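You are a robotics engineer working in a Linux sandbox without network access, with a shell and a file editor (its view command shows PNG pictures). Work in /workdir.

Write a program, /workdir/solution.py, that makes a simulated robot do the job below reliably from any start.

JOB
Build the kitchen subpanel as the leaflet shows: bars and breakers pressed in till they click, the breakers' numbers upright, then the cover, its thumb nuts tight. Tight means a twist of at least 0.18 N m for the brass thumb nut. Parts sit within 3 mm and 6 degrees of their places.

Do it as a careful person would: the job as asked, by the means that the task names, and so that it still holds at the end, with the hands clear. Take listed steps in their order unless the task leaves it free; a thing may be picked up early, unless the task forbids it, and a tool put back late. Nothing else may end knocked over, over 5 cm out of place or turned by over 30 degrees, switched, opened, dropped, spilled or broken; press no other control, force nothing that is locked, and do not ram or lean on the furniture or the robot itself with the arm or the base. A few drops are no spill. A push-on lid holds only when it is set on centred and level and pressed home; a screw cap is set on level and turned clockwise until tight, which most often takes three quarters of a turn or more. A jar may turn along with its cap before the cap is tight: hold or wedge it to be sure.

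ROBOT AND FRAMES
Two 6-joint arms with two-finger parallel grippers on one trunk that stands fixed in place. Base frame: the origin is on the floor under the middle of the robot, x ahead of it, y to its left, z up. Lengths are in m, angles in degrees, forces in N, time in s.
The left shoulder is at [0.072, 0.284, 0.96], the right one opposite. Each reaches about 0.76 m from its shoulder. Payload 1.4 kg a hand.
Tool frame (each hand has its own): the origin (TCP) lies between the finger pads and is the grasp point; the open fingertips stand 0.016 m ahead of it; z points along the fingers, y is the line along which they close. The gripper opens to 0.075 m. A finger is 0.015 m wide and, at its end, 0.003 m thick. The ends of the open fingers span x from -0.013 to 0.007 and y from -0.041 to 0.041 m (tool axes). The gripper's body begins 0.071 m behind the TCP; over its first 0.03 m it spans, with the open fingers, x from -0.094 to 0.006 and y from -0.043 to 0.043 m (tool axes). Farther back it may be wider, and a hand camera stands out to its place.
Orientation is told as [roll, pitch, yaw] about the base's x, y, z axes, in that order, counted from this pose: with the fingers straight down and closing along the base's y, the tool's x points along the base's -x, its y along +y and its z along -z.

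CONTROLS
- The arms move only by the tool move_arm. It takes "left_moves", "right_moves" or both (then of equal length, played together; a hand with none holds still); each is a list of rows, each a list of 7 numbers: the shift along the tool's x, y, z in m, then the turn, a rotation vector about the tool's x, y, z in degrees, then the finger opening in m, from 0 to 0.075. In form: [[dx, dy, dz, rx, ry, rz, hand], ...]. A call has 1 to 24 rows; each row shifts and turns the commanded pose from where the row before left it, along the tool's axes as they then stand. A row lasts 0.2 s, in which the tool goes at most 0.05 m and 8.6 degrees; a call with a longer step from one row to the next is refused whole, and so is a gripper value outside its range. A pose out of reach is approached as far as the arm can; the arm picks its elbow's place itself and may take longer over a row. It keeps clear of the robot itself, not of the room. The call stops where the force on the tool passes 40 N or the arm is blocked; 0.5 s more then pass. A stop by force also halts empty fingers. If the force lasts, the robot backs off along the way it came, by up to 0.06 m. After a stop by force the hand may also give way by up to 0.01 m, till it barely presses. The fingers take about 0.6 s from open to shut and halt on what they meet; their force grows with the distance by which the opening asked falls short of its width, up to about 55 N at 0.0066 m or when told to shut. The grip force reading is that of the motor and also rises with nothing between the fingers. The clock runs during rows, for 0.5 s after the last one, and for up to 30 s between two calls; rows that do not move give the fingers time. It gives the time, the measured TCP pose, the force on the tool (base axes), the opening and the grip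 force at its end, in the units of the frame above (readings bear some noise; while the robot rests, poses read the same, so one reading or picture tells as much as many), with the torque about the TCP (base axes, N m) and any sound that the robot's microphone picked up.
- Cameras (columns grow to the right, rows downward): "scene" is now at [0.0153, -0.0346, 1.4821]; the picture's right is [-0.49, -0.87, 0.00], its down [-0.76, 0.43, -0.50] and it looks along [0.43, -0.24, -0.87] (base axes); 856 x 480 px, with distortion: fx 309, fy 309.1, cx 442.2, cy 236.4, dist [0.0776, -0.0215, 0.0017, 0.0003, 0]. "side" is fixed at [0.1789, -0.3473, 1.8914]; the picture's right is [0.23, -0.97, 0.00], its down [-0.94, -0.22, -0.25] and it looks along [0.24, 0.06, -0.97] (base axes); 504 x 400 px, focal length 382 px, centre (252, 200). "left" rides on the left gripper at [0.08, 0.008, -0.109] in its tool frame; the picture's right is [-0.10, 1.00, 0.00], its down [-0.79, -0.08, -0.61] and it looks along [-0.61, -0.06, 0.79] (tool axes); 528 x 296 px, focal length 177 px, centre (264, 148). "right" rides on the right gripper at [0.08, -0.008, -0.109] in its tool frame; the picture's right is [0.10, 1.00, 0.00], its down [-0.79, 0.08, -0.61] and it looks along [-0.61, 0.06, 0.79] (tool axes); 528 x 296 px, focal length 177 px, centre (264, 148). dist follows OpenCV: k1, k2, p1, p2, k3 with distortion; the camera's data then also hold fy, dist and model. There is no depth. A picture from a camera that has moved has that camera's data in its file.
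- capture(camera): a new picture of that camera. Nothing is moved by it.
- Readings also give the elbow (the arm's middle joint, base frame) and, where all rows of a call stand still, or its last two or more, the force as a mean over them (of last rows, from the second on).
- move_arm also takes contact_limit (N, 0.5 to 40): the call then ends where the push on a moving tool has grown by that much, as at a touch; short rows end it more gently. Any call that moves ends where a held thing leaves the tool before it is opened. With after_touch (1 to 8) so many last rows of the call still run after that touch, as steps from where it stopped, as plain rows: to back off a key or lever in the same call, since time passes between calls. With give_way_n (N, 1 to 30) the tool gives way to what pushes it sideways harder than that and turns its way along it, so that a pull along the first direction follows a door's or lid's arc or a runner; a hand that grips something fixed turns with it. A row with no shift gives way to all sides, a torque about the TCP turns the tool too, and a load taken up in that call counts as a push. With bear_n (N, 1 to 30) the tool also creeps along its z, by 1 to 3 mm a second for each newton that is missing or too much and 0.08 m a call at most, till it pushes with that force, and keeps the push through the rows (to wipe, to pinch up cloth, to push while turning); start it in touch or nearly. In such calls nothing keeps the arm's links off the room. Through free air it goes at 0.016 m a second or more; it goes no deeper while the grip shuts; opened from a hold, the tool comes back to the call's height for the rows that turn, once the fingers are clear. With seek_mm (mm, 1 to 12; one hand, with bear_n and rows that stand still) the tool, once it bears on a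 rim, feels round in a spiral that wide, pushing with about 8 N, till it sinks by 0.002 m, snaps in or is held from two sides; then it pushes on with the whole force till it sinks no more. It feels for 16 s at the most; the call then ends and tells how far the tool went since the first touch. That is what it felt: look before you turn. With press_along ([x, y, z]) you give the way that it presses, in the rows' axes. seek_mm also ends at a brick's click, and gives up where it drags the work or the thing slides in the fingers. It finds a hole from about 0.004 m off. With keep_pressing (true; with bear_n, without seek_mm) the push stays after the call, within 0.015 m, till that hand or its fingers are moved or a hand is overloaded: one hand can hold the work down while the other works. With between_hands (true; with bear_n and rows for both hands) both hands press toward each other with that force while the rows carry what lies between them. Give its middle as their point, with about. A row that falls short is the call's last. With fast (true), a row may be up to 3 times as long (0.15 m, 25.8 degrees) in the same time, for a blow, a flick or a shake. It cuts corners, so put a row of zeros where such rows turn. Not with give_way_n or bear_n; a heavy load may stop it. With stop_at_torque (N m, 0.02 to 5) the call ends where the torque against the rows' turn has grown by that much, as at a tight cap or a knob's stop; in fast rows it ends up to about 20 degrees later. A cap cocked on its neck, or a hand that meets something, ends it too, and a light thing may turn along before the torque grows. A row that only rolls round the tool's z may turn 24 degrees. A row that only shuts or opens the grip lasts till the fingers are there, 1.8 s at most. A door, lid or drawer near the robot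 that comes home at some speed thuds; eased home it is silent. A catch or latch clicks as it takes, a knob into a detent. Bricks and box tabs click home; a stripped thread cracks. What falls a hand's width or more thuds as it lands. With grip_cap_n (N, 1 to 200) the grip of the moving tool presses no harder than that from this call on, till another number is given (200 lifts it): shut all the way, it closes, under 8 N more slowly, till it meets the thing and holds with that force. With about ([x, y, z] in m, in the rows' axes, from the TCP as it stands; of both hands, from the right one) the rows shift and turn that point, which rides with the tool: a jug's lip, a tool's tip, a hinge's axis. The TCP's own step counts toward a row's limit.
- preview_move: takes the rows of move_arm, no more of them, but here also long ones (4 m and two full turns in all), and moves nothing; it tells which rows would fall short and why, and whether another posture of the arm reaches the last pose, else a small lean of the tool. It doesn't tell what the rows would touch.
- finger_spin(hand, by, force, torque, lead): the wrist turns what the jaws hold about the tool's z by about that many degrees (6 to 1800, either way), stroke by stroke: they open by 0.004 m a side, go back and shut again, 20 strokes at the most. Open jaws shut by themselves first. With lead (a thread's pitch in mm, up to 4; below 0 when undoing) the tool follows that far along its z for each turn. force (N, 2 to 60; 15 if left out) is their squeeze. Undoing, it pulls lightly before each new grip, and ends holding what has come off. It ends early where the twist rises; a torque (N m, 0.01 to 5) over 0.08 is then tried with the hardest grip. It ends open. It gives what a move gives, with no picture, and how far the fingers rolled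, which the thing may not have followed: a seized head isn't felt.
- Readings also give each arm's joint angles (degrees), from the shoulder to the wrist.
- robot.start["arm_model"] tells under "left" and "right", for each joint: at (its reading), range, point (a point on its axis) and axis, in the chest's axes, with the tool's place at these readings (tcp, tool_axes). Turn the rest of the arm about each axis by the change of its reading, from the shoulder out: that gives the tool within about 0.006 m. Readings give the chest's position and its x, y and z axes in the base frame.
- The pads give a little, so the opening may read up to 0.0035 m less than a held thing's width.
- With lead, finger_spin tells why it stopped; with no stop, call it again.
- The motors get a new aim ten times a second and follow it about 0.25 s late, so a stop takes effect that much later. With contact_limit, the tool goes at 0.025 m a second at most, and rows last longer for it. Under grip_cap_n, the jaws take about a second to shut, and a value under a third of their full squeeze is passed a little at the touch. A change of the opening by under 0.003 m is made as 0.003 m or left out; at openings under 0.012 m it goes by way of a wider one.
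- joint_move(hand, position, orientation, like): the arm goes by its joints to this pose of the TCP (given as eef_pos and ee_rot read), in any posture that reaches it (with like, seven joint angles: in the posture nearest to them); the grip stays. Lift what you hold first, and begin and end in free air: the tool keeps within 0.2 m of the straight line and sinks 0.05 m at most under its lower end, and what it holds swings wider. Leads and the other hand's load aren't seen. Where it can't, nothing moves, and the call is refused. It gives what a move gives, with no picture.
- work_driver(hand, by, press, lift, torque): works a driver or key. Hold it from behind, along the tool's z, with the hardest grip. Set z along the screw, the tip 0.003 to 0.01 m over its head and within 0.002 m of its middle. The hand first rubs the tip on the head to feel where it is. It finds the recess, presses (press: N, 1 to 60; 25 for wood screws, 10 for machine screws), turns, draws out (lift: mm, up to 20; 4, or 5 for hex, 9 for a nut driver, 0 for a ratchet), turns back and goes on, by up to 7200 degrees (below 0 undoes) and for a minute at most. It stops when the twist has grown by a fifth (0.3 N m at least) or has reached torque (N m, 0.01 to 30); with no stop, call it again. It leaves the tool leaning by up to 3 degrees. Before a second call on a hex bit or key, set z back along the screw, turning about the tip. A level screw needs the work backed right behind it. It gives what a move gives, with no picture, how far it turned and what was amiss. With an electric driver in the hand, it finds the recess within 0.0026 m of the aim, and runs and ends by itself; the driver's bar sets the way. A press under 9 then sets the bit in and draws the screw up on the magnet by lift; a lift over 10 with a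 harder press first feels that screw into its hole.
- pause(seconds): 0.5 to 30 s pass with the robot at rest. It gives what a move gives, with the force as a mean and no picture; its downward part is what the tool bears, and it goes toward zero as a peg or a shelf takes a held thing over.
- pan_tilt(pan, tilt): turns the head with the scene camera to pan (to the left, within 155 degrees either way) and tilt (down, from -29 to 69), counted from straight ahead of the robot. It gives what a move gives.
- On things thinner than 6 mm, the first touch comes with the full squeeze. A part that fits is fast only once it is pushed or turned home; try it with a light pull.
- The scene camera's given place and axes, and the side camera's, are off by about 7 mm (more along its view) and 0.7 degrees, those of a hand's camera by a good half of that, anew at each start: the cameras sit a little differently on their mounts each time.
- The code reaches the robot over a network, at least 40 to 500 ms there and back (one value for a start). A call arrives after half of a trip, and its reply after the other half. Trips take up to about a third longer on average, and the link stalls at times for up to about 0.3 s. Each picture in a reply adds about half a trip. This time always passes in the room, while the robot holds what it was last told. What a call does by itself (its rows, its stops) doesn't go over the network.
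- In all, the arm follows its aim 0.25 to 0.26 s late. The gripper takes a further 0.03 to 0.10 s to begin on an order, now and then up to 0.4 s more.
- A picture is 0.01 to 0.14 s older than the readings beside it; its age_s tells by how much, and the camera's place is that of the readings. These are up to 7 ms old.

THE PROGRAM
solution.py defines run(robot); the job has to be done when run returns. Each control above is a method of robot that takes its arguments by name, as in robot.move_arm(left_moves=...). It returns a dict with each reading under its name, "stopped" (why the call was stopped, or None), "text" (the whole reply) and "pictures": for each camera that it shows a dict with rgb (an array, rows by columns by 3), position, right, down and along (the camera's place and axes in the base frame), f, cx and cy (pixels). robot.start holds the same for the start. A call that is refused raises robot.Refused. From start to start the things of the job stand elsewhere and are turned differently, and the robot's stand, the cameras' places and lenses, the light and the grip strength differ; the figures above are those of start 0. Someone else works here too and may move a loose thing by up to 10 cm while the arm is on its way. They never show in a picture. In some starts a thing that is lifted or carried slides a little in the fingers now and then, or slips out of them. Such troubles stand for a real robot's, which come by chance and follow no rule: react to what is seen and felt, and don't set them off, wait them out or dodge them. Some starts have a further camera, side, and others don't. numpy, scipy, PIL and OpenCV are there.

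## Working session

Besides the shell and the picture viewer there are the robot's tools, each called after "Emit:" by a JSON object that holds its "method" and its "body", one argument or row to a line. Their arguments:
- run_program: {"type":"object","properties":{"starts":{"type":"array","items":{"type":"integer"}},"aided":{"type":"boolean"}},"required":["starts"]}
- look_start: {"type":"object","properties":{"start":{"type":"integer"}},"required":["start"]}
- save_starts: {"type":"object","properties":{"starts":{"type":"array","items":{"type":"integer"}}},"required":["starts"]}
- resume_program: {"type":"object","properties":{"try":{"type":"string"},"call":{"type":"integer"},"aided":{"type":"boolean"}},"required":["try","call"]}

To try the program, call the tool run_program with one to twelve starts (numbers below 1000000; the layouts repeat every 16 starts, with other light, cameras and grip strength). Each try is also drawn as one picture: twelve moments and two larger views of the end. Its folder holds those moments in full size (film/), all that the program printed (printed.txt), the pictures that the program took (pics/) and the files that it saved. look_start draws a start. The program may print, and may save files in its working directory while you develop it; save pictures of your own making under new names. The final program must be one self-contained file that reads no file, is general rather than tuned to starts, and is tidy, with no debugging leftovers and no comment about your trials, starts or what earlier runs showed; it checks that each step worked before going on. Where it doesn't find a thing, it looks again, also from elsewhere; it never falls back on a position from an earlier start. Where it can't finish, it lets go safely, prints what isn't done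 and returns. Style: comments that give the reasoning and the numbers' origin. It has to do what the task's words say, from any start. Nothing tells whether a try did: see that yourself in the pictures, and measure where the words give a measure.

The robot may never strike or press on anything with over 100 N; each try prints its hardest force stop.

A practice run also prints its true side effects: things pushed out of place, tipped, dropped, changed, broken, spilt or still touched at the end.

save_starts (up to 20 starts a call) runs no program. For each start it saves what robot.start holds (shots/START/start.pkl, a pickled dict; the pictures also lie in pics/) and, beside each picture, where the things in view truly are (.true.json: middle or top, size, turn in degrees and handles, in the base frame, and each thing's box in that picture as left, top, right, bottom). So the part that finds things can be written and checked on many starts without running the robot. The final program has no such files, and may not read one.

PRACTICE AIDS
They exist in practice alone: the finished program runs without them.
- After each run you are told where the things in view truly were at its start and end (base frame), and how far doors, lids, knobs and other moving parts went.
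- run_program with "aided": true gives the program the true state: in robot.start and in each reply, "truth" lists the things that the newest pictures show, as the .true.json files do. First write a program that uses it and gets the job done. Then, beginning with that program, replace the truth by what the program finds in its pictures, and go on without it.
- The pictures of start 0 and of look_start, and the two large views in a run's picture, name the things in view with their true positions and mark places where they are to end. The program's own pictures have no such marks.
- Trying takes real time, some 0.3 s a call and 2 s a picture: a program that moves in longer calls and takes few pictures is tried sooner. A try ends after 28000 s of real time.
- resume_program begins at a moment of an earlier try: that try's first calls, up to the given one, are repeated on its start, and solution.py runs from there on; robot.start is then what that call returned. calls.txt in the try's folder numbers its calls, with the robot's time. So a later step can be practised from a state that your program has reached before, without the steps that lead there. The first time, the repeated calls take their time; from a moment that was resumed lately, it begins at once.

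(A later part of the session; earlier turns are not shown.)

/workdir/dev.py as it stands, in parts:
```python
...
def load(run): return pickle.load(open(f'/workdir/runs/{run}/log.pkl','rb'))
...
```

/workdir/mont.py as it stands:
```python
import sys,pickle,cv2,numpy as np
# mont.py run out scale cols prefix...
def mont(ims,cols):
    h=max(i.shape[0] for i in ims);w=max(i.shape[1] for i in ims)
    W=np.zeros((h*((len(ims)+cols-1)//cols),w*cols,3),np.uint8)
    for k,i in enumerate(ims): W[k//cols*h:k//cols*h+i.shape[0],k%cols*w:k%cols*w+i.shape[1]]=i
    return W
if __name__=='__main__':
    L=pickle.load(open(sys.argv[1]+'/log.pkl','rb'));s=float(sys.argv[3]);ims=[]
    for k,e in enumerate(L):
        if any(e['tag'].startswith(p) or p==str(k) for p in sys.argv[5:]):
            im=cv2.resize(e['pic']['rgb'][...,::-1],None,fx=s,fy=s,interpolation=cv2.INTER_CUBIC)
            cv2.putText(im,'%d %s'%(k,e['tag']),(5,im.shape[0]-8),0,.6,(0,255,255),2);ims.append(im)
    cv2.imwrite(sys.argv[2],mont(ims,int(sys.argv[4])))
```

```bash
cd /workdir; cat src/cell.py src/grips.py src/parts.py src/hand.py; cat sol_main.py build.py; cat src/devlog.py
```

```text
from colours import *
from devlog import *  #dev


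class Thing:
    """A part: its pose T (None: not known), and whether it is fitted."""

    def __init__(self, name, T=None):
        self.name, self.T, self.home = name, T, False
        self.lead = 0.0  # by how much the pictures so far favour this way to lie over the next best
        self.strayed, self.pulled = False, 0  # whether it has been lost, and how often it has been dragged
        self.mishaps = 0.0  # per grasp: how much went wrong with it or one like it

    kind = property(lambda self: KINDS[self.name])
    shape = property(lambda self: self.kind.shape)
    middle = property(lambda self: apply(self.T, self.kind.middle))
    resting = property(lambda self: self.kind.resting(self.T))

    def blame(self, g, amount):
        """Makes grasp number g dearer, and those within some 30 degrees and 2 cm of it."""
        tools = self.kind.tools[:, :3] / (1, 1, 1, 0.03)
        self.mishaps = self.mishaps + amount * np.exp(-2 * ((tools - tools[g]) ** 2).sum((1, 2)))


def planar(T, shift, turn, tip=0.0):
    """Prior spread (columns of a twist in T's axes) of a thing that rests on a level face."""
    R = T[:3, :3].T
    return np.block([[R * (shift, shift, tip * 0.03), np.zeros((3, 3))], [np.zeros((3, 3)), R * (tip, tip, turn)]])


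def diagonal(*roots):
    return scipy.linalg.block_diag(*roots)


def loose(shift, turn):
    return np.diag([shift] * 3 + [rad(turn)] * 3)


class Cell:
    """The robot, what is known of the bench, and the moves and looks that all steps are made of."""

    def __init__(self, robot):
        self.robot, self.box, self.things, self.bench_colours = robot, None, [], {}
        self.arms = [Arm(robot, "left"), Arm(robot, "right")]
        # The thing in a hand, and the tool's pose in that thing's frame: as last seen, and as it was gripped.
        self.held = self.grasp = self.anchor = None
        self.down, self.slid = None, False  # the way its weight pulled when it was lifted (tool axes), and whether it followed
        self.arm, self.origin = self.arms[0], None  # the arm that moved last, and where it took the thing
        self.phantoms = []  # where a closer look showed that a thing is not

    foot = property(lambda self: inv(self.grasp)[:3, 3])
    clicks = property(lambda self: sum(arm.clicks for arm in self.arms))

    def solids(self, *without):
        top = [block("bench", (1000 * BENCH_FRONT, 250), 950, (-50, 0))]
        return [(top, self.box), (BOX_SOLID, self.box), (TRUNK, np.eye(4))] + [([b], self.box) for b in FURNISHINGS] + [
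            (t.kind.blocks, t.T) for t in self.things if t.T is not None and t is not self.held and t not in without]

    def balls(self, arm):
        balls = hand_balls(arm.width)
        if self.held and arm.load:
            load = apply(inv(self.grasp), lattice(self.held.shape.low, self.held.shape.high, 0.025))
            balls = np.r_[balls, np.c_[load, np.zeros(len(load))]]
        return balls

    def park(self, arm):
        goal = rad([65 if arm.hand == "left" else -65, -10, 10, -8, 0, 0])
        if np.abs(arm.joints() - goal).max() > rad(10):
            if self.box is None:
                arm.follow([np.r_[arm.joints()[0], goal[1:]], goal])
            else:
                self.travel(arm, goal)

    def travel(self, arm, goal):
        """Goes to these joint angles, with the other arm out of the way."""
        if abs(goal[0] - rad(65 if arm.hand == "left" else -65)) > 1e-9:
            self.park(self.arms[1 - self.arms.index(arm)])
        self.arm, arm.fix = arm, np.eye(4)
        way = route(arm, goal, self.solids(), self.balls(arm))
        if way is None:
            raise Setback("no clear way for the arm")
        arm.follow(way)

    def viewpoint(self, arm, target, eye, roll=None, room=0.029):
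        """Joint angles that bring the camera near the eye point, with the target above the fingers in its picture."""
        rng = np.random.default_rng(0)
        eyes = eye + rng.normal(size=(6000, 3)) * rng.uniform(0, 0.12, (6000, 1))
        sight = target - eyes
        sight /= np.linalg.norm(sight, axis=1, keepdims=True)
        right = np.cross(rng.normal(size=sight.shape), sight)
        right /= np.linalg.norm(right, axis=1, keepdims=True)
        T = pose(eyes, np.stack([right, np.cross(sight, right), sight], -1) @ rot(0, rad(-21))) @ inv(arm.mount)
        joints, spare = arm.solve(T)
        cost = np.linalg.norm(eyes - eye, axis=1) + 0.03 * strain(joints, spare) + 0.01 * np.abs(joints[:, 4])
        cost += 0.01 * np.abs(joints[:, 5]) if roll is None else 0.05 * np.abs(joints[:, 5] - roll)
        order = np.argsort(cost)[:min(300, np.isfinite(cost).sum())]
        balls = self.balls(arm)
        clear = order[clearance(apply(T[order], balls[:, :3]), balls[:, 3], self.solids() + self.unseen()) > room]
        return joints[clear[0]] if len(clear) else None

    def unseen(self):
        """Till all things are found, the whole bench counts as covered to the height of the tallest."""
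        known = self.things and all(t.T is not None for t in self.things)
        return [] if known else [([block("bench", 250, 950, (0, 105))], self.box)]

    def scene(self, cam=None, arm=None):
        """All placed things as (shape, pose), the box first, and the Things that go with them."""
        if self.held and arm:
            self.held.T = cam.T @ inv(arm.mount) @ inv(self.grasp)
        placed = [t for t in self.things if t.T is not None and (arm or t is not self.held)]
        return [(BOX, self.box)] + [(t.shape, t.T) for t in placed], [None] + placed

    def locate(self, arm, cam, shift=0.003, turn=0.5):
        """Corrects the camera's pose by the box and what is fixed in it, if enough of that shows."""
        shapes, things = self.scene(cam, arm)
        guess = cam.T
        fit = Fit(cam, shapes, [k for k, t in enumerate(things) if t is None or t.home], [], loose(shift, turn), BENCH)
        self.last_locate = (fit.count, max(fit.share[0], fit.borne), fit.x * 1e3, fit.share[0], fit.borne)  #dev
        if fit.count < 150 or max(fit.share[0], fit.borne) < 0.4:
            cam.T = guess
            return None
        arm.learn(cam.T, fit.spread)
        arm.believe(cam.T)
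        return fit

    def calibrate(self, arm):
        """Four views of the box from different postures give the camera's mount and the joints' offsets."""
        side, views = 1 if arm.hand == "left" else -1, []
        for dx, dy, height, roll in ((-0.15, 0.1, 0.32, 0), (-0.05, 0.15, 0.27, 70), (-0.2, 0, 0.24, -60), (0, 0.05, 0.29, 0)):
            joints = self.viewpoint(arm, apply(self.box, (0, 0, 0.03)), apply(self.box, (dx, side * dy, height)), side * rad(roll))
            if joints is not None:
                self.travel(arm, joints)
                views.append((arm.picture(), arm.read, arm.play))
        arm.mount = true_mount(arm.hand, [v[0] for v in views], arm.width)
        for k, (cam, arm.read, arm.play) in enumerate(views):
            arm.fix = np.eye(4)
            cam.T = arm.tool() @ arm.mount
            hide_gripper(cam, arm.mount, arm.width)
            self.locate(arm, cam, *((0.015, 2.5) if k == 0 else (0.007, 1.2)))
        return [v[0] for v in views]

    def refit(self, arm, cam, thing, shift=0.004, turn=4, tip=0.0):
        """Refines the pose of a resting thing in a picture. Returns the share of its edges that were found."""
        shapes, things = self.scene(cam, arm)
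        k = things.index(thing)
        fit = Fit(cam, shapes, [k], [k], diagonal(np.zeros((6, 0)), planar(thing.T, shift, rad(turn), rad(tip))), BENCH)
        thing.T = fit.things[k][1]
        return fit
from room import *

# The place on a pad that grips: the middle of its last 10 mm.
PAD = np.array([-0.001, 0, 0.011])
FINGERS = GRIPPER[(GRIPPER[:, 4] != 0) & (GRIPPER[:, 2] > 0)]


def grips(axis, width, bites, risk=0.0, fitting=False, step=10):
    """Grasps that close along one of a part's axes with the pads at the bites (mm), from all round that axis.

    Each is (tool pose in the part's frame, width, risk, whether the part may be fitted with it).
    For fitting, a bite's height is that of the fingers' lowest point, since that is what must clear the neighbours."""
    y, first = np.eye(3)[axis], -np.eye(3)[0 if axis == 2 else 2]
    turns = [np.c_[np.cross(s * y, z), s * y, z] for z in rot(axis, rad(np.arange(0, 360, step))) @ first for s in (1, -1)]
    tools = [pose(np.array(bite) / 1000 - R @ PAD, R) for bite in bites for R in turns]
    if fitting:
        tools = [up(T, -(((FINGERS[:, :3] - PAD) @ T[2, :3]) - FINGERS[:, 3]).min()) for T in tools if T[2, 2] < -0.45]
    return [(T, width / 1000, risk, fitting) for T in tools]


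class Kind:
    """A kind of part: its shape, the ways it rests on the bench, and the ways to hold it."""

    def __init__(self, blocks, rests, grasps, alike=1, step=0.002):
        self.shape = Shape(blocks, step)
        self.blocks = [b for b in blocks if np.prod(b[1] - b[0]) > 5e-7]  # for collisions: without labels and screws
        low, high = np.min([b[0] for b in self.blocks], 0), np.max([b[1] for b in self.blocks], 0)
        self.middle, self.size = (low + high) / 2, high - low
        self.rests = np.array([pose((0, 0, np.abs(R[2]) @ self.size / 2) - R @ self.middle, R) for R, _ in rests])
        self.fees = np.array([fee for _, fee in rests])
        self.turns = pose((0, 0, 0), rot(2, np.arange(alike) * 2 * np.pi / alike))
        tools, widths, risks, final = (np.array(v) for v in zip(*grasps))
        # With the jaws 2.5 mm off the part's faces, all else of the part has to be 2 mm from the gripper.
        keep = hand_gap(tools, widths + 0.005, [(self.blocks, np.eye(4))]) > 0.002
        clear = np.array([self.above_bench(T, tools, widths) for T in self.rests])
        keep &= clear.any(0)
        self.tools, self.widths, self.risks, self.final, self.clear = tools[keep], widths[keep], risks[keep], final[keep], clear[:, keep]
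        self.centre = np.average([(lo + hi) / 2 for lo, hi, *_ in self.blocks], 0, [np.prod(hi - lo) for lo, hi, *_ in self.blocks])

    def rest(self, T):
        """The number of the way to rest that a pose (or each of several) comes nearest to."""
        return (T[..., 2, :3] @ self.rests[:, 2, :3].T).argmax(-1)

    def resting(self, T):
        """Whether it lies flat on the bench at this pose."""
        return np.abs((T - up(self.rests[self.rest(T)], BENCH))[2] / (1, 1, 1, 0.04)).max() < 0.03

    def alike(self, poses, T):
        """Which of the poses face the same way as T, to 50 degrees."""
        return np.einsum("nij,kij->nk", poses[:, :3, :3], (T @ self.turns)[:, :3, :3]).max(1) > 1 + 2 * np.cos(rad(50))

    def footprint(self, rest):
        """Points, in the part's frame, that cover what it stands over when it rests so, 8 mm above the bench."""
        P = apply(self.rests[rest], np.concatenate([lattice(lo, hi, 0.018) for lo, hi, *_ in self.blocks]))
        return apply(inv(self.rests[rest]), np.unique((P * (1, 1, 0) + (0, 0, 0.008)).round(3), axis=0))

    @staticmethod
    def above_bench(T, tools, widths):
        """Which grasps of a part resting at T point downward and keep the gripper off the bench."""
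        tools = T @ tools
        return ((apply(tools, hand_balls(widths)[..., :3])[..., 2] - GRIPPER[:, 3]).min(1) > 0.0015) & (tools[:, 2, 2] < -0.2)


# Ways to rest, each with the planner's fee for putting a part down so (infinite: it is only found so).
UPRIGHT = [(np.eye(3), 0.0)]
ON_SIDE = [(rot(0, rad(a)), 0.0) for a in (90, -90)]


def breaker(paint, poles):
    width, sides = poles * PITCH - 0.8, (0,) if poles == 1 else (-13, 0, 13)
    # Fitted by the number's half of the nose, shallow enough that the neighbours stop the fingers only 10 mm short.
    grasps = grips(1, width, [(7, 0, 51.5)], 0, True) + grips(1, width, [(x, 0, 32) for x in (-25, 25)], 0.2, step=15)
    grasps += grips(0, 40, [(0, y, 55) for y in sides], 0.1)
    grasps += grips(2, 45, [(x, y, 22.5) for x in (-31, 31) for y in sides], 0.2)
    return Kind(breaker_blocks(paint, poles), UPRIGHT + ON_SIDE + [(rot(1, rad(a)), 0.2) for a in (90, -90)], grasps)


def bar(paint, screw, half):
    grasps = [g for y in (0, 0.45, -0.45) + (0.8, -0.8) * (half > 36) for g in grips(0, 14, [(0, y * half, 12)], abs(y), True)]
    grasps += grips(0, 14, [(0, s * half / 2, 12) for s in (-1, 1)], 0.1)
    grasps += grips(2, 24, [(x, s * 0.6 * half, 12) for x in (-2.5, 2.5) for s in (-1, 0, 1)], 0.1)
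    if half < 36:
        grasps += grips(1, 2 * half, [(x, 0, 14) for x in (-2.5, 2.5)], 0.8)
    rests = UPRIGHT + [(rot(1, rad(a)), 0.0) for a in (90, -90)] + [(rot(0, rad(a)), 0.5) for a in (90, -90)]
    return Kind(bar_blocks(paint, screw, half), rests, grasps, 2)


KINDS = {"ground bar": bar("brass", "green", 50), "neutral bar": bar("tin", "tin", 35), "green breaker": breaker("green", 2),
         **{paint + " breaker": breaker(paint, 1) for paint in ("red", "blue", "white")},
         "cover": Kind(cover_blocks(), UPRIGHT, grips(0, 11, [(x, 0, 5) for x in (-40, 40)], 0, True, 5), step=0.004),
         "thumb nut": Kind(nut_blocks(), UPRIGHT, grips(1, 26, [(0, 0, 3.5)], 0, True, 5), 24, 0.0015)}
from hand import *

# The box, measured in close pictures (mm). Its frame: middle of its foot, x away from the robot, y to the left.
PITCH, TRAY_FLOOR, POCKET_FLOOR, RIM, STUD_TIP = 25.4, 14, 24, 62, 78
STUDS = [(x, y) for x in (82, -82) for y in (132, -132)]
POCKETS = [(68, 0, 50), (-68, 58, 35), (-68, -58, 35)]  # middle, and half the length of its bar


def box_blocks():
    blocks = frame("steel", 100, 150, (0, RIM), 3)
    blocks += [block("floor", 97, 147, (0, 3)), block("black", 43, 131.6, (3, TRAY_FLOOR))]
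    blocks += frame("black", 43, 131.6, (TRAY_FLOOR, 17.5), 4.4) + frame("black", 43, 131.6, (17.5, 20.3), 0.6)
    for x, y in STUDS:
        sx, sy = np.sign(x), np.sign(y)
        blocks += [block("steel", (67 * sx, 97 * sx), (117 * sy, 147 * sy), (RIM - 2, RIM)), disc("tin", x, y, 2.8, (RIM, STUD_TIP))]
    for x, y, half in POCKETS:
        xs, ys = (x - 10.8, x + 10.8), (y - half - 4, y + half + 4)
        blocks += [block("black", xs, ys, (3, POCKET_FLOOR))]
        blocks += frame("black", xs, ys, (POCKET_FLOOR, 24.6), 3.3) + frame("black", xs, ys, (24.6, 27.5), 0.6)
    blocks += [block("copper", (3.8, 24.2), 125.4, (TRAY_FLOOR, TRAY_FLOOR + 0.3))]
    return blocks + [block("copper", 22.5, (y - 0.8, y + 0.8), (TRAY_FLOOR, 26.7)) for y in (np.arange(10) - 4.5) * PITCH]


BOX = Shape(box_blocks(), 0.004)
NOSE = 61  # the height of a breaker's coloured top


def breaker_blocks(paint, poles):
    """A breaker in its own frame: middle of its foot, x from the toggle towards the number."""
    half, toggle = poles * PITCH / 2 - 0.4, 5.3 + (poles - 1) * PITCH / 2
    return [block("body", 38, half, (0, 45)), block(paint, 20, half, (45, NOSE)), block("black", (-12.8, -5.6), toggle, (NOSE, 69))] + [
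        disc("brass", -29, (k - (poles - 1) / 2) * PITCH, 3.5, (45, 45.5)) for k in range(poles)]


def bar_blocks(paint, screw, half):
    """A bar along y, with a screw on top and a hole across every 10 mm."""
    ys = np.arange(10 - half, half, 10)
    return [block("black", 7, half, (0, 7.8)), block(paint, 7, half, (7.8, 24))] + [disc(screw, 0, y, 3.4, (24, 26)) for y in ys] + [
        block("hole", 7.1, (y - 2.1, y + 2.1), (13.7, 17.9), 0) for y in ys]


def cover_blocks():
    blocks = [block("steel", (22.3 * s, 100 * s), 150, (0, 2)) for s in (-1, 1)]
    blocks += [block("steel", 22.3, (128.7 * s, 150 * s), (0, 2)) for s in (-1, 1)]
    blocks += [block("body", (34.5 * s, 45.5 * s), 24.5, (2, 19.5)) for s in (-1, 1)]
    blocks += [block("yellow", (58, 88), 55, (2, 2.1)), block("white", (-88, -58), 55, (2, 2.1))]
    return blocks + [disc("bench", x, y, 3.8, (2, 2.1)) for x, y in STUDS]


def nut_blocks():
    return [disc("nut", 0, 0, 8, (0, 3.6)), disc("nut", 0, 0, 13, (3.6, 15)), disc("hole", 0, 0, 3.3, (15, 15.1))]
from edges import *

# A finger from tip to root: z, its x span and its thickness (tool axes, m), measured in pictures of the gripper.
FINGER = np.array([(16, -6, 5.5, 2.6), (5, -15.5, 6, 4.4), (-10, -29, 6, 7.8), (-25, -42, 6, 12.8), (-45, -62, 6, 22),
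                   (-58, -80, 6, 29), (-72, -94, 6, 29)]) / 1000
# A finger's outline as its own camera sees it: up the inner edge, over the tip, down the outer edge (x, y from the pad, z).
OUTLINE = np.array([(-42.2, 1.8, -25), (-28.7, 0.8, -10), (-15.4, 0, 5), (-5.8, 0, 15), (4.4, 0.2, 16), (5.5, 2.5, 15.5),
                    (5.6, 4.3, 6), (4.6, 7.3, -8), (5.8, 12.6, -25)]) / 1000
EYE = np.array([0.08, 0, -0.109])  # about where a hand's camera sits


def mount(hand):
    """The hand camera's nominal pose in the tool frame."""
    s = 1 if hand == "right" else -1
    u, _, v = np.linalg.svd([[0.0975 * s, -0.787, -0.6093], [0.9952, 0.077 * s, 0.0597 * s], [0, -0.612, 0.7908]])
    return pose(EYE - (0, 0.008 * s, 0), u @ v)


def hide_gripper(cam, to_tool, width):
    """Marks the pixels that the gripper covers in its own camera's picture."""
    mask, back = np.zeros((cam.h, cam.w), np.uint8), inv(to_tool)
    solids = [[(x, y, z) for x in (-0.094, 0.006) for y in (-0.045, 0.045) for z in (-0.068, -0.1)],
              [(x, y, z) for x in (-0.094, 0.006) for y in (-width / 2 - 0.029, 0.047 - width / 2) for z in (-0.058, -0.072)]]
    for side in (-1, 1):
        rings = [[(x, side * (width / 2 + y), z) for x in (x0, x1) for y in (0, thick)] for z, x0, x1, thick in FINGER]
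        solids += [a + b for a, b in zip(rings, rings[1:])]
    for corners in solids:
        cv2.fillConvexPoly(mask, cv2.convexHull(cam.pixels(apply(back, corners)).round().astype(np.int32)), 1)
    mask[235:] = 1
    cam.hidden = cv2.dilate(mask, np.ones((5, 5), np.uint8)).astype(np.float32)


def true_mount(hand, cams, width):
    """The camera's true pose in the tool frame. The fingers are what stays put and dark over its pictures."""
    grey = np.sort([cam.rgb.mean(2, dtype=np.float32) for cam in cams], 0)[len(cams) // 2:].mean(0)
    along = np.array([np.linspace(a, b, 11) for a, b in zip(OUTLINE, OUTLINE[1:])]) + (0, width / 2, 0)
    P, ahead = along[:, 1::2].reshape(-1, 3), along[:, 2::2].reshape(-1, 3)
    P, tangent = np.r_[P, P * (1, -1, 1)], np.r_[ahead - P, (P - ahead) * (1, -1, 1)] * 0.01
    nominal, x, spread = mount(hand), np.zeros(6), np.array([0.004] * 3 + [0.003] * 3)

    def pixels(points, x):
        return cams[0].pixels(apply(inv(nominal @ twist(x)), points))

    normal = (pixels(P + tangent, x) - pixels(P, x))[:, ::-1] * (1, -1)
    normal /= np.linalg.norm(normal, axis=1, keepdims=True)
    # First the best of all shifts up to 13 mm, on a blurred picture; then least squares on the sharp one.
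    shifts = np.stack(np.meshgrid(*[np.arange(-9, 10) * 0.0015] * 3), -1).reshape(-1, 1, 3)
    uv, soft = cams[0].pixels(apply(inv(nominal), P) - shifts), cv2.GaussianBlur(np.log(grey + 20), (0, 0), 1.2)
    x[:3] = shifts[np.tanh(3 * (sample(soft, uv + 1.5 * normal) - sample(soft, uv - 1.5 * normal))).sum(1).argmax(), 0]
    for reach in (3, 2, 2, 2):
        uv, s = pixels(P, x), np.arange(-reach, reach + 0.1, 0.25)
        at = uv[:, None] + s[:, None] * normal[:, None]
        rise = sample(grey, at + 0.7 * normal[:, None]) - sample(grey, at - 0.7 * normal[:, None])
        top = np.maximum(rise - 0.5 * rise.max(1, keepdims=True), 0)
        miss = (top * s).sum(1) / (top.sum(1) + 1e-9)
        w = np.clip(rise.max(1) / 20, 0, 1) ** 2 / (0.5 ** 2 + miss ** 2)
        J = np.array([((pixels(P, x + 1e-5 * e) - uv) * normal).sum(1) / 1e-5 for e in np.eye(6)]).T
        x += np.linalg.solve(J.T @ (J * w[:, None]) + np.diag(spread ** -2), J.T @ (w * miss) - x / spread ** 2)
    return nominal @ twist(x)
import sys,os,pickle,traceback
os.environ['OPENBLAS_NUM_THREADS']='1'
sys.path[:0]=['/workdir/src','/workdir']
from work import *
from tap import Tap
import json
def run(robot):
    cv2.setNumThreads(1)
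    cfg=json.load(open('/workdir/cfg.json'))
    D.robot=robot=Tap(robot);robot.limit=cfg.get('minutes',999)*60
    try:
        if robot.start['t']>0: C=restore(robot,*cfg['resume'])
        else:
            C=Cell(robot);begin(C)
            note('missing',[t.name for t in C.things if t.T is None])
        bad=0
        for k in cfg['seats']:
            name,S=LEAFLET[k]
            if any(t.home and np.linalg.norm((t.T-C.box@S)[:3,3])<.005 for t in C.things): continue
            if k==12 and bad: break
            if not install(C,name,C.box@S):
                note(k,name,'FAILED',loud=True);bad+=1
                if C.held: stand_down(C)
                if bad>=cfg.get('stop',1) or k==12: break
        stand_down(C);note('end',bad,loud=True)
    except Exception: note(traceback.format_exc()[-600:],loud=True)
    save(C,'end')
"""Builds the single-file solution from src/."""
import re,sys
ORDER='kin cam shapes edges hand parts arm room grips colours cell search plan work'.split()
out=[open('src/head.txt').read().rstrip()]
for m in ORDER:
    L=[l for l in open(f'src/{m}.py').read().split('\n') if not l.endswith('#dev') and not re.match(r'from (%s) import \*'%'|'.join(ORDER),l)]
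    out.append('\n'.join(L).strip('\n'))
s=out[0]+'\n'+'\n\n\n'.join(out[1:])+'\n'
open(sys.argv[1] if len(sys.argv)>1 else 'solution.py','w').write(s);compile(s,'s','exec');print(len(s.split('\n')),'lines')
"""Development only: notes and marked-up pictures."""
from colours import *
import os,time,resource
class D: robot=None;n=0;f=None
def six(T): return np.r_[T[:3,3]*1e3,np.degrees(logm(T[:3,:3]))]
def fmt(v,n=1): return '['+' '.join('%.*f'%(n,x) for x in np.ravel(v))+']'
def mmd(v): return fmt(np.asarray(v)*[1e3,1e3,1e3,57.3,57.3,57.3])
def note(*a,loud=False):
    s='%d t%.0f '%(D.robot.n,D.robot.last['t']) if D.robot else ''
    s+=' '.join(map(str,a))
    if D.robot is None or loud: print(s,flush=True)
    if D.robot:
        D.f=D.f or open('notes.txt','w');D.f.write(s+'\n');D.f.flush()
def truly(C,thing,T):
    """truth minus belief (mm), box-relative, for the nearest true thing of that kind in the last picture"""
    tr=getattr(D.robot,'truth',None) if D.robot else None
    if not tr: return ''
    bx=TRUEBOX(C);m=apply(bx@inv(C.box)@T,thing.kind.middle)
    c=[np.array(t['centre'])-m for t in tr if thing.name.split()[0] in t['name'] and 'centre' in t]
    return 'T'+fmt(min(c,key=np.linalg.norm)*1e3) if c else ''
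def TRUEBOX(C): return pose((*(C.box[:2,3]/.05).round()*.05,.73))
def show(cell,cam,poses=(),thing=None,arm=None):
    if D.robot is None: return
    shapes=[(BOX,cell.box)]+[(t.shape,t.T) for t in cell.things if t.T is not None and t is not thing]+[(thing.shape,T) for T in poses]
    e=Edges(cam,shapes,range(len(shapes)),BENCH)
    im=cv2.resize(cam.rgb[:240,:,::-1] if cam.name!='scene' else cam.rgb[...,::-1],None,fx=2,fy=2,interpolation=cv2.INTER_CUBIC);im=(255*(im/255.)**.7).astype('uint8')
    for u,w in zip(e.uv,e.which): cv2.circle(im,tuple(((u+.5)*16-4).round().astype(int)),5,(255,0,255) if w>=len(shapes)-len(poses) else (0,255,0),-1,cv2.LINE_AA,3)
    cv2.putText(im,str(D.robot.n),(5,im.shape[0]-8),0,.7,(0,255,255),2)
    os.makedirs('m',exist_ok=True);cv2.imwrite('m/%d.jpg'%D.robot.n,im)
def save(C,name):
    import pickle
    r=C.robot;C.robot=None
    for a in C.arms: a.robot=None
    os.makedirs('c',exist_ok=True);pickle.dump(C,open('c/%d.cell'%r.n,'wb'));note('saved',name,'cpu %.0f rss %d'%(time.process_time(),resource.getrusage(0).ru_maxrss/1024))
    C.robot=r
    for a in C.arms: a.robot=r
def snap(C,tag):
    import pickle
    r=C.robot
    if D.robot is None: return
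    C.robot=None
    for a in C.arms: a.robot=None
    with open('snap.pk','ab') as f: pickle.dump((r.n,tag,pickle.dumps(C)),f)
    C.robot=r
    for a in C.arms: a.robot=r
def restore(robot,run,n):
    import pickle
    C=pickle.load(open('/workdir/runs/%s/c/%d.cell'%(run,n),'rb'));C.robot=robot;robot.n=n
    for a in C.arms: a.robot=robot;a.wound=np.zeros(6)
    for t in C.things: t.__dict__.setdefault('lead',0.);t.__dict__.setdefault('pulled',0);t.__dict__.setdefault('strayed',False)
    C.__dict__.setdefault('arm',C.arms[0]);C.__dict__.setdefault('origin',None);C.__dict__.setdefault('slid',False)
    return C
def restof(k,T): return 'USSEEX'[int(np.argmax(k.rests[:,2,:3]@T[2,:3]))]
def desc(t,steps):
    k=t.kind;o=restof(k,t.T)+fmt(t.middle[:2]*1e3,0)
    for a,g,A,B in steps:
        lean=lambda T:np.degrees(np.arccos(-(T@k.tools[g])[2,2]))
        o+='-%s%s%.0f/%.0f-%s'%(a.hand[0],'xyz'[np.abs(k.tools[g][:3,1]).argmax()],lean(A),lean(B),restof(k,B))
    return o
```

```bash
cd /workdir; ls runs | tail -14; ls runs/041_start38 | head -30; cat ev.py nn.py tr.py q1.py src/tap.py
```

```text
040_start30
040_start31
041_start32
041_start33
041_start34
041_start36
041_start37
041_start38
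041_start39
041_start42
041_start43
041_start44
041_start45
041_start47
c
calls.txt
film
film.png
log.pk
m
notes.txt
pics
printed.txt
snap.pk
solution.py
import sys,re,glob
# ev.py RUNPREFIX [a b]: compact stream of events
a,b=(int(sys.argv[2]),int(sys.argv[3])) if len(sys.argv)>3 else (0,99999)
for run in sorted(glob.glob('runs/%s*'%sys.argv[1])):
    out=[];L=[l.rstrip() for l in open(run+'/notes.txt')];downs=0
    for i,l in enumerate(L):
        w=l.split()
        if len(w)<3 or not w[0].isdigit():
            out.append(('',l[-80:]));continue
        if not a<=int(w[0])<=b: continue
        k=w[2];s=None
        if k=='plan': s='%s%s'%(w[3][:2].upper(),re.sub(r'\[.*\]','',' '.join(w[4:]).split(' ',1)[1] if w[3]!='cover' else ' '.join(w[4:])).replace('-',''))
        elif k=='press' and not (i+1<len(L) and ' press ' in L[i+1]): s='P%.0f%s'%(float(w[3]),'*' if 'snap' in l else '')
        elif k=='SETBACK': s='!'+' '.join(w[4 if w[3]=='cover' else 5:])[:32].replace('the ','')
        elif k=='NOT': s='NOTFAST'
        elif k=='NO': s='NOMOVE'
        elif k in('drag','replan','blocked','strayed','end','turned','cover'): s=k+(' '.join(w[3:5]) if k=='turned' else '')
        elif 'FAILED' in l: s='FAILED'
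        elif k=='watch' and 'slid' in l: s='s'
        elif k=='down': s='d'
        if s: out.append((w[0],s))
    t=[];prev=None;c=0
    for n,s in out+[('',None)]:
        if s==prev: c+=1;continue
        if prev: t.append(('' if len(prev)<3 or prev[0]=='P' else pn+':')+prev+('x%d'%c if c>1 else ''))
        prev,pn,c=s,n,1
    print(run[5:],' '.join(t),'\n')
import sys,re,glob
# nn.py run a b [regex to drop]
run=sorted(glob.glob('runs/%s*'%sys.argv[1]))[0];a,b=int(sys.argv[2]),int(sys.argv[3]);drop=sys.argv[4] if len(sys.argv)>4 else 'saved|examine|close|align'
L=[l.rstrip() for l in open(run+'/notes.txt')]
for i,l in enumerate(L):
    w=l.split()
    if not w or not w[0].isdigit() or not a<=int(w[0])<=b or re.search(drop,l): continue
    if w[2]=='press' and i+1<len(L) and ' press ' in L[i+1]: continue
    l=re.sub(r'the arm stopped: stopped in row \d+|; the commanded pose.*| breaker|the arm was | on something outside','',l)
    print(re.sub(r' t\d+','',l,count=1)[:150])
import sys;sys.path[:0]=['/workdir/src','/workdir']
import dev
from devlog import *
def trace(run):
    cmd={};out=[]
    for e in dev.tape(run):
        if e['call']!='move_arm': continue
        r=e['r'];h='left' if 'left_moves' in e['kw'] else 'right';M=np.array(e['kw'][h+'_moves']);T=tool_pose(r,h)
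        if h not in cmd or r['stopped']: cmd[h]=T
        else:
            for m in M: cmd[h]=cmd[h]@pose(m[:3],expm(rad(m[3:6])))
        out.append((e['n'],h,len(M),inverse(h,cmd[h])[0],inverse(h,T)[0],cmd[h],T,r))
    return out
if __name__=='__main__':
    last={}
    for n,h,k,c,q,C,T,r in trace(sys.argv[1]):
        if int(sys.argv[2])<=n<=int(sys.argv[3]) and h in last:
            print(n,h[0],k,'dcmd',fmt(np.degrees(c-last[h][0]),2),'dq',fmt(np.degrees(q-last[h][1]),2),'lag',fmt(np.degrees(c-q),2),'dp',fmt((T-last[h][2])[:3,3]*1e3),'q',fmt(np.degrees(q),0) if k>6 else '')
        last[h]=(c,q,T)
def jac(h,q):
    F=chain(h,q);p=F[-1][:3,3];ax=[F[k][:3,a] for k,a in enumerate((2,1,1,1,0,2))]
    return np.array([np.r_[np.cross(a,p-F[k][:3,3]),a] for k,a in enumerate(ax)]).T
def taus(R): return np.array([jac(r[1],r[4]).T@np.r_[r[7][r[1]+'_ft_force'],r[7][r[1]+'_torque']] for r in R])
from heldset import *
run=sys.argv[1]
def ents(run):
    f=open(glob.glob('runs/%s*/log.pk'%run)[0],'rb')
    while True:
        try: yield pickle.load(f)
        except EOFError: return
for e in ents(run):
    if e.get('n') in map(int,sys.argv[3:]):
        print(e['n'],e.get('cam'),[ (x['name'],x.get('centre'),x.get('size')) for x in e.get('truth',[]) if sys.argv[2] in x['name']])
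"""Development only: records calls and pictures."""
import pickle,zlib,time
import numpy as np
class Tap:
    def __init__(s,r):
        s.r=r;s.start=r.start;s.Refused=r.Refused;s.last=r.start;s.f=open('log.pk','wb');s.tag='';s.truth=None;s.n=0;s.t0=time.time();s.limit=1e9;s.slim={k:v for k,v in r.start.items() if k not in('pictures','truth')}
    def note(s,**kw):
        pickle.dump(dict(kw,n=s.n),s.f);s.f.flush()
    def __getattr__(s,name):
        def call(**kw):
            if time.time()-s.t0>s.limit: raise TimeoutError('wall limit')
            r=getattr(s.r,name)(**kw);s.n+=1
            if name=='capture':
                s.truth=r.get('truth')
                s.note(call=name,cam=kw['camera'],tag=s.tag,pic=r['pictures'][kw['camera']],truth=r.get('truth'),last=s.slim)
            else:
                s.slim={k:v for k,v in r.items() if k not in('pictures','truth')};s.last=r
                s.note(call=name,tag=s.tag,kw=kw,r=s.slim)
            return r
        return call
```

```bash
cd /workdir; python nn.py 041_start38 575 640; python nn.py 041_start43 575 625
```

```text
576 down [2.1 0.2 1.0 0.3 -0.3 -0.4] [1.1 -0.1 -1.3 0.2 -0.0 -0.4] [1.5 0.4 -0.8 0.3 -0.2 -0.4]
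577 watch [1.7 0.4 -0.4 0.3 -0.3 -0.3] held 0.54 [-0.6 -0.1 0.9 0.4 1.2 -0.7]  1937 0.69 T[-2.5 -0.1 1.9]
579 fingertip cost 6.2
582 seated [1.7 1.3 0.4 1.0 -0.8 1.2] [0.98 0.91] [0.66 0.59] True right lean 28 T[-1.2 -0.6 1.1]
592 press 18.0 [-0.16 -0.05 -1.00] [4.7 1.1] [18 28 19 13 17] stopped in row 13 (right hand): blocked (hand)
594 next blue 4.2 0.0
594 plan blue U[599 -334]-ry30/30-U-ly20/20-U
602 gripped [2.6 0.0 0.9 -0.3 0.8 -0.1] w 24.0 of 24.6, open 45 [0 0 16]
603 carry to 0 0.0
605 watch [16.0 11.0 30.3 2.0 -5.1 0.1] held 0.68 [-0.0 0.0 0.3 -0.2 1.3 0.0]  1434 0.55 T[0.0 0.0 -0.6]
610 down [-0.7 -1.9 0.9 -0.0 -0.5 -0.5] [-0.7 -2.1 0.9 -0.1 -0.5 -0.5] [-0.6 -2.0 1.0 -0.1 -0.5 -0.5]
612 next blue 2.7 0.0
612 plan blue U[368 -89]-ly20/20-U
620 gripped [0.2 0.0 1.2 -0.2 0.1 -0.1] w 24.0 of 24.6, open 45 [0 0 16]
621 carry to 0 1.4
622 SETBACK blue stopped in row 7 (left hand): the held thing left the tool
630 find blue False 0
582 find green True 3 [-157 -642 -0 0 0 -37]
582 next green 7.1 0.1
582 plan green U[391 -638]-rx10/10-U-ly30/30-U
593 gripped [0.0 -0.0 1.7 -0.3 1.2 -0.1] w 39.6 of 40.0, open 60 [-3 -3 24]
594 carry to 0 0.0
597 watch [5.0 7.2 24.9 1.8 -2.0 0.0] held 0.61 [-0.3 -0.0 0.3 0.1 0.7 0.0]  1485 0.66 T[-0.8 -2.0 1.6]
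601 down [1.3 -0.2 -0.3 -0.2 -0.8 0.4] [1.3 -0.3 -0.3 -0.5 -0.7 0.4] [1.2 0.0 0.3 -0.4 -0.7 0.5]
603 next green 5.4 0.0
603 plan green U[353 87]-ly30/30-U
611 gripped [-1.5 -0.9 -0.0 0.0 0.0 -0.1] w 49.2 of 50.0, open 70 [0 0 16]
612 carry to 0 3.1
613 SETBACK green stopped in row 7 (left hand): the held thing left the tool
621 find green False 0
```

```bash
cd /workdir; cat > cl.py <<'E'
import sys,glob,pickle
import numpy as np
def ents(run):
    f=open(glob.glob('runs/%s*/log.pk'%run)[0],'rb')
    while True:
        try: yield pickle.load(f)
        except EOFError: return
if __name__=='__main__':
  run,a,b=sys.argv[1],int(sys.argv[2]),int(sys.argv[3])
  for e in ents(run):
    if a<=e['n']<=b:
        if e['call']=='move_arm':
            h='left' if 'left_moves' in e['kw'] else 'right';r=e['r'];M=np.array(e['kw'][h+'_moves'])
            print(e['n'],h[0],len(M),{k:v for k,v in e['kw'].items() if 'moves' not in k} or '',(np.array(r[h+'_eef_pos'])*1e3).round().astype(int).tolist(),np.round(r[h+'_ee_rot']).astype(int).tolist(),'w%.1f/%.0f g%.0f'%(r[h+'_gripper_width']*1e3,M[-1,6]*1e3,r[h+'_gripper_force']),'F',np.round(r[h+'_ft_force']).astype(int).tolist(),r.get('heard') or '',(r['stopped'] or '')[11:70])
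        else: print(e['n'],e['call'],e.get('cam',''))
    if e['n']>b: break
E
python cl.py 041_start38 615 624; python cl.py 041_start43 608 615; cat runs/041_start38/printed.txt | tail -20; cat dev.py
```

```text
615 l 21  [349, -104, 854] [-1, -22, -29] w44.6/45 g0 F [-5, 7, -1]  
616 capture left
617 l 1  [348, -105, 854] [-1, -23, -30] w44.6/45 g0 F [-1, 3, 0]  
618 l 3  [356, -112, 820] [-1, -23, -30] w44.6/45 g0 F [1, -1, 0]  
619 l 2  [358, -112, 805] [-1, -23, -30] w44.6/45 g0 F [0, -1, 1]  
620 l 1  [358, -112, 805] [-1, -23, -30] w24.0/0 g50 F [-3, 2, 1]  
621 l 2  [357, -109, 828] [0, -22, -30] w24.0/0 g50 F [-1, 1, -4]  
622 l 10  [493, -3, 917] [-4, -27, -9] w0.0/0 g33 F [1, 0, 0]  row 7 (left hand): the held thing left the tool; the comman
623 l 1  [494, -2, 917] [-4, -27, -9] w0.0/0 g34 F [0, 0, 0] thud, thud 
624 l 4  [493, -1, 956] [-4, -27, -9] w0.0/0 g34 F [-6, 4, -3]  
608 l 1  [344, 90, 847] [-1, -29, -30] w69.6/70 g0 F [0, 0, 2]  
609 l 4  [358, 81, 810] [0, -29, -29] w69.6/70 g0 F [-3, 2, 2]  
610 l 2  [360, 78, 795] [-1, -29, -29] w69.6/70 g0 F [-2, 1, 3]  
611 l 1  [361, 79, 795] [-1, -29, -28] w49.2/0 g60 F [-1, 0, 2]  
612 l 2  [354, 84, 817] [0, -27, -28] w49.2/0 g60 F [-1, 0, -4]  
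613 l 8  [507, 30, 902] [-3, -32, -6] w0.0/0 g43 F [0, 0, 0] thud row 7 (left hand): the held thing left the tool; the comman
614 l 1  [507, 30, 902] [-3, -32, -6] w0.0/0 g42 F [-1, 0, 1]  
615 l 4  [507, 31, 940] [-3, -32, -6] w0.0/0 g43 F [-2, 0, -2]  
1114 t2034 7 blue breaker FAILED
/workdir/src/devlog.py:57: RuntimeWarning: invalid value encountered in arccos
  lean=lambda T:np.degrees(np.arccos(-(T@k.tools[g])[2,2]))
1594 t2890 end 1
import sys,pickle,time
sys.path.insert(0,'/workdir/src')
from parts import *
from mont import mont
np.set_printoptions(precision=4,suppress=True,linewidth=170)
def load(run): return pickle.load(open(f'/workdir/runs/{run}/log.pkl','rb'))
def camof(e,grow=7):
    c=Camera(e['pic']);h=e['cam']
    if h in('left','right'):
        hide_gripper(c,mount(h),e['last'][h+'_gripper_width']);c.hidden=cv2.dilate(c.hidden,np.ones((grow,grow)))
    return c
def draw(c,e,s=2,crop=None,miss=None,g=.65,label=''):
    l,t,r,b=crop or (0,0,c.w,c.h)
    im=cv2.resize(c.rgb[t:b,l:r,::-1],None,fx=s,fy=s,interpolation=cv2.INTER_CUBIC);im=(255*(im/255.)**g).astype('uint8')
    for i,u in enumerate(e.uv if e is not None else []):
        col=(0,255,0) if miss is None or miss[i] else (255,0,255)
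        cv2.circle(im,tuple(((u-(l,t)+.5)*s*8-4).round().astype(int)),6,col,-1,cv2.LINE_AA,3)
    cv2.putText(im,label,(5,im.shape[0]-8),0,.6,(0,255,255),2)
    return im
def good(f): return (np.abs(f.miss)<1)&(f.weight>.15)
def refine(make,G,views,fixed=(),rounds=4,step=.003,prior=2.,reach=2.5,others=None):
    """views: list of [cam,T] ; make(G)->blocks ; adjusts params and camera poses"""
    keys=[k for k in G if k not in fixed];G=dict(G)
    for it in range(rounds):
        B=make(G);S=Shape(B,step);d=[]
        for k in keys:
            B2=make({**G,k:G[k]+.01});d.append((np.array([b[0] for b in B2])-S.lo,np.array([b[1] for b in B2])-S.hi))
        H=np.eye(len(keys))/prior**2;g=np.zeros(len(keys));sh=[]
        for c,T in views:
            f=Fit(c,[(S,T)],[0],[],np.diag([.002]*3+[.01]*3),T[2,3]-.2 if others else .73,wide=False)
            if f.count<30: continue
            e=Edges(c,[(S,T)],[0],T[2,3]-.2 if others else .73);J=e.slopes([0]);off,cl=e.peaks(reach if it<rounds-2 else 1.5)
            u=(e.P-S.lo[e.owner])/(S.hi-S.lo)[e.owner]
            Jp=np.stack([((a[e.owner]*(1-u)+b[e.owner]*u)*J[:,6:9]).sum(1)/.01 for a,b in d],1)
            w=cl/(1+(off/(1.5 if it<rounds-2 else .7))**2);Jc=J[:,:6]
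            M=np.linalg.inv(Jc.T@(Jc*w[:,None])+np.eye(6)*1e2);X=Jp.T@(Jc*w[:,None])
            H+=Jp.T@(Jp*w[:,None])-X@M@X.T;g+=Jp.T@(w*off)-X@M@(Jc.T@(w*off));sh.append(f.share[0])
        dx=np.linalg.solve(H,g)
        for k,v in zip(keys,dx): G[k]=round(G[k]+float(v),2)
    print(np.mean(sh),G);print({k:round(float(s),2) for k,s in zip(keys,np.sqrt(np.diag(np.linalg.inv(H)))) if s>.15})
    return G
import glob
def runof(start,k=-1): return sorted(glob.glob(f'/workdir/runs/*_start{start}'))[k]
def tape(run):
    out=[];f=open((run if run[0]=='/' else sorted(glob.glob(f'/workdir/runs/{run}*'))[0])+'/log.pk','rb')
    while True:
        try: out.append(pickle.load(f))
        except Exception: return out
class Replay:
    def __init__(s,e): s.e=e
    def capture(s,camera): return dict(pictures={camera:s.e['pic']})
def relook(run,cellno,n,T=None):
    """cell, arm and located camera for picture n of a run"""
    import work
    C=pickle.load(open(sorted(glob.glob(f'/workdir/runs/{run}*'))[0]+f'/c/{cellno}.cell','rb'))
    e=[e for e in (T or tape(run)) if e['call']=='capture' and e['n']==n][0];arm=C.arms[e['cam']=='right']
    arm.robot=Replay(e);arm.take(e['last']);arm.fix=np.eye(4);cam=arm.picture();C.locate(arm,cam,.005,1)
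    return C,arm,cam
```

```bash
cd /workdir; cat > slips.py <<'E'
import sys,glob,re
from cl import *
for run in sorted(glob.glob('runs/%s*'%sys.argv[1])):
    r=run[5:];notes=open(run+'/notes.txt').read().split('\n');prev=[];want=None;last={}
    for e in ents(r):
        if e['call']=='move_arm':
            h='left' if 'left_moves' in e['kw'] else 'right';R=e['r']
            if R['stopped'] and 'left the tool' in R['stopped']:
                pl=[l for l in notes if ' plan ' in l and int(l.split()[0])<=e['n']][-1].split()
                gr=[l for l in notes if ' gripped ' in l and int(l.split()[0])<=e['n']][-1].split()
                want=(pl[3],np.array(R[h+'_eef_pos']),dict(last))
                print(r[4:],e['n'],pl[3],''.join(pl[5:])[-22:],'since grip %d calls %.0f s'%(e['n']-int(gr[0]),R['t']-float(gr[1][1:])),R['stopped'][11:18],'from',(np.array(prev[h+'_eef_pos'])*1e3).round().astype(int).tolist(),'at',(want[1]*1e3).round().astype(int).tolist(),end=' ')
                k=0
            prev=R
        elif e['call']=='capture' and e.get('truth'):
            if want:
                for t in e['truth']:
                    if want[0] in t['name'] and 'centre' in t and (t['name'] not in want[2] or np.linalg.norm(np.array(t['centre'])-want[2][t['name']])>.01):
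                        print('->',(np.array(t['centre'])*1e3).round().astype(int).tolist(),end='');k=9
                k+=1
                if k>3: print();want=None
            for t in e['truth']:
                if 'centre' in t: last[t['name']]=np.array(t['centre'])
E
python slips.py 041
```

```text
start33 103 ground E[415-545]-rx60/36-U since grip 2 calls 4 s row 4 ( from [409, -521, 803] at [413, -467, 861] -> [382, -500, 780]
start34 581 blue U[367-514]-ry20/20-U since grip 2 calls 3 s row 4 ( from [355, -517, 826] at [381, -467, 854] -> [326, -506, 764]-> [574, -239, 742]
start34 825 white U[372-227]-ry20/20-U since grip 1 calls 1 s row 2 ( from [371, -219, 799] at [371, -219, 829] -> [357, -223, 764]
start36 426 red U[408-57]-ly30/30-U since grip 2 calls 4 s row 7 ( from [401, -45, 823] at [411, 14, 886] -> [367, -461, 742]-> [565, -455, 742]-> [356, -19, 752]
start36 568 red U[437-468]-ry20/20-U since grip 2 calls 3 s row 5 ( from [432, -466, 827] at [536, -337, 888] -> [550, 64, 779]-> [509, -449, 742]
start36 764 blue U[359143]-ly30/30-U since grip 2 calls 4 s row 4 ( from [357, 154, 823] at [362, 111, 898] -> [498, -344, 742]-> [584, -254, 742]-> [378, 156, 764]
start36 1633 thumb 2]-ly40/40-U-ry35/35-U since grip 216 calls 322 s row 5 ( from [630, 90, 834] at [682, -90, 914] -> [669, 115, 738]-> [324, -1, 738]
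start37 1365 thumb U[322-100]-ly0/0-U since grip 69 calls 106 s row 2 ( from [468, 128, 830] at [468, 128, 842] -> [632, 132, 801]-> [551, -214, 738]
start37 1442 thumb U[322-100]-ly0/0-U since grip 146 calls 222 s row 1 ( from [469, 129, 834] at [469, 129, 831] -> [632, 132, 801]-> [551, -214, 738]
start38 60 green U[545-212]-ry10/10-U since grip 2 calls 3 s row 1 ( from [531, -229, 812] at [533, -229, 828] -> [531, -237, 764]
start38 622 blue U[368-89]-ly20/20-U since grip 2 calls 3 s row 7 ( from [357, -109, 828] at [493, -3, 917] -> [276, -406, 12]-> [460, -225, 742]
start38 872 blue U[371-89]-ly20/20-U since grip 2 calls 3 s row 3 ( from [349, -109, 828] at [372, -100, 908] -> [276, -406, 12]-> [351, -93, 764]
start43 613 green U[35387]-ly30/30-U since grip 2 calls 4 s row 7 ( from [354, 84, 817] at [507, 30, 902] -> [-524, 252, 38]
start44 204 neutral -E-rx50/40-U-rx10/10-U since grip 2 calls 3 s row 4 ( from [365, 165, 779] at [363, 154, 820] -> [393, 157, 737]
start44 900 white -S-rx50/40-U-ry30/30-U since grip 2 calls 4 s row 7 ( from [484, -247, 774] at [455, -292, 786] -> [455, -247, 742]
start45 547 red 6]-rx50/40-U-ly20/20-U since grip 2 calls 3 s row 6 ( from [442, -170, 776] at [418, -151, 831] -> [550, 214, 779]-> [550, 87, 779]-> [419, -178, 751]
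start45 682 blue U[3898]-ly20/20-U since grip 1 calls 1 s row 2 ( from [386, 8, 799] at [385, 7, 827] start45 683 blue U[3898]-ly20/20-U since grip 2 calls 2 s row 1 ( from [385, 7, 827] at [385, 7, 827] -> [358, -350, 742]-> [399, 50, 742]
start45 812 blue 1]-rx50/40-U-ly30/30-U since grip 2 calls 5 s row 8 ( from [641, -204, 775] at [536, -102, 836] -> [550, 189, 779]-> [399, 50, 742]-> [574, -124, 742]
start45 961 blue U[538-170]-ry30/30-U since grip 2 calls 4 s row 7 ( from [529, -157, 825] at [558, -4, 864] -> [550, 189, 779]-> [617, 18, 774]
```

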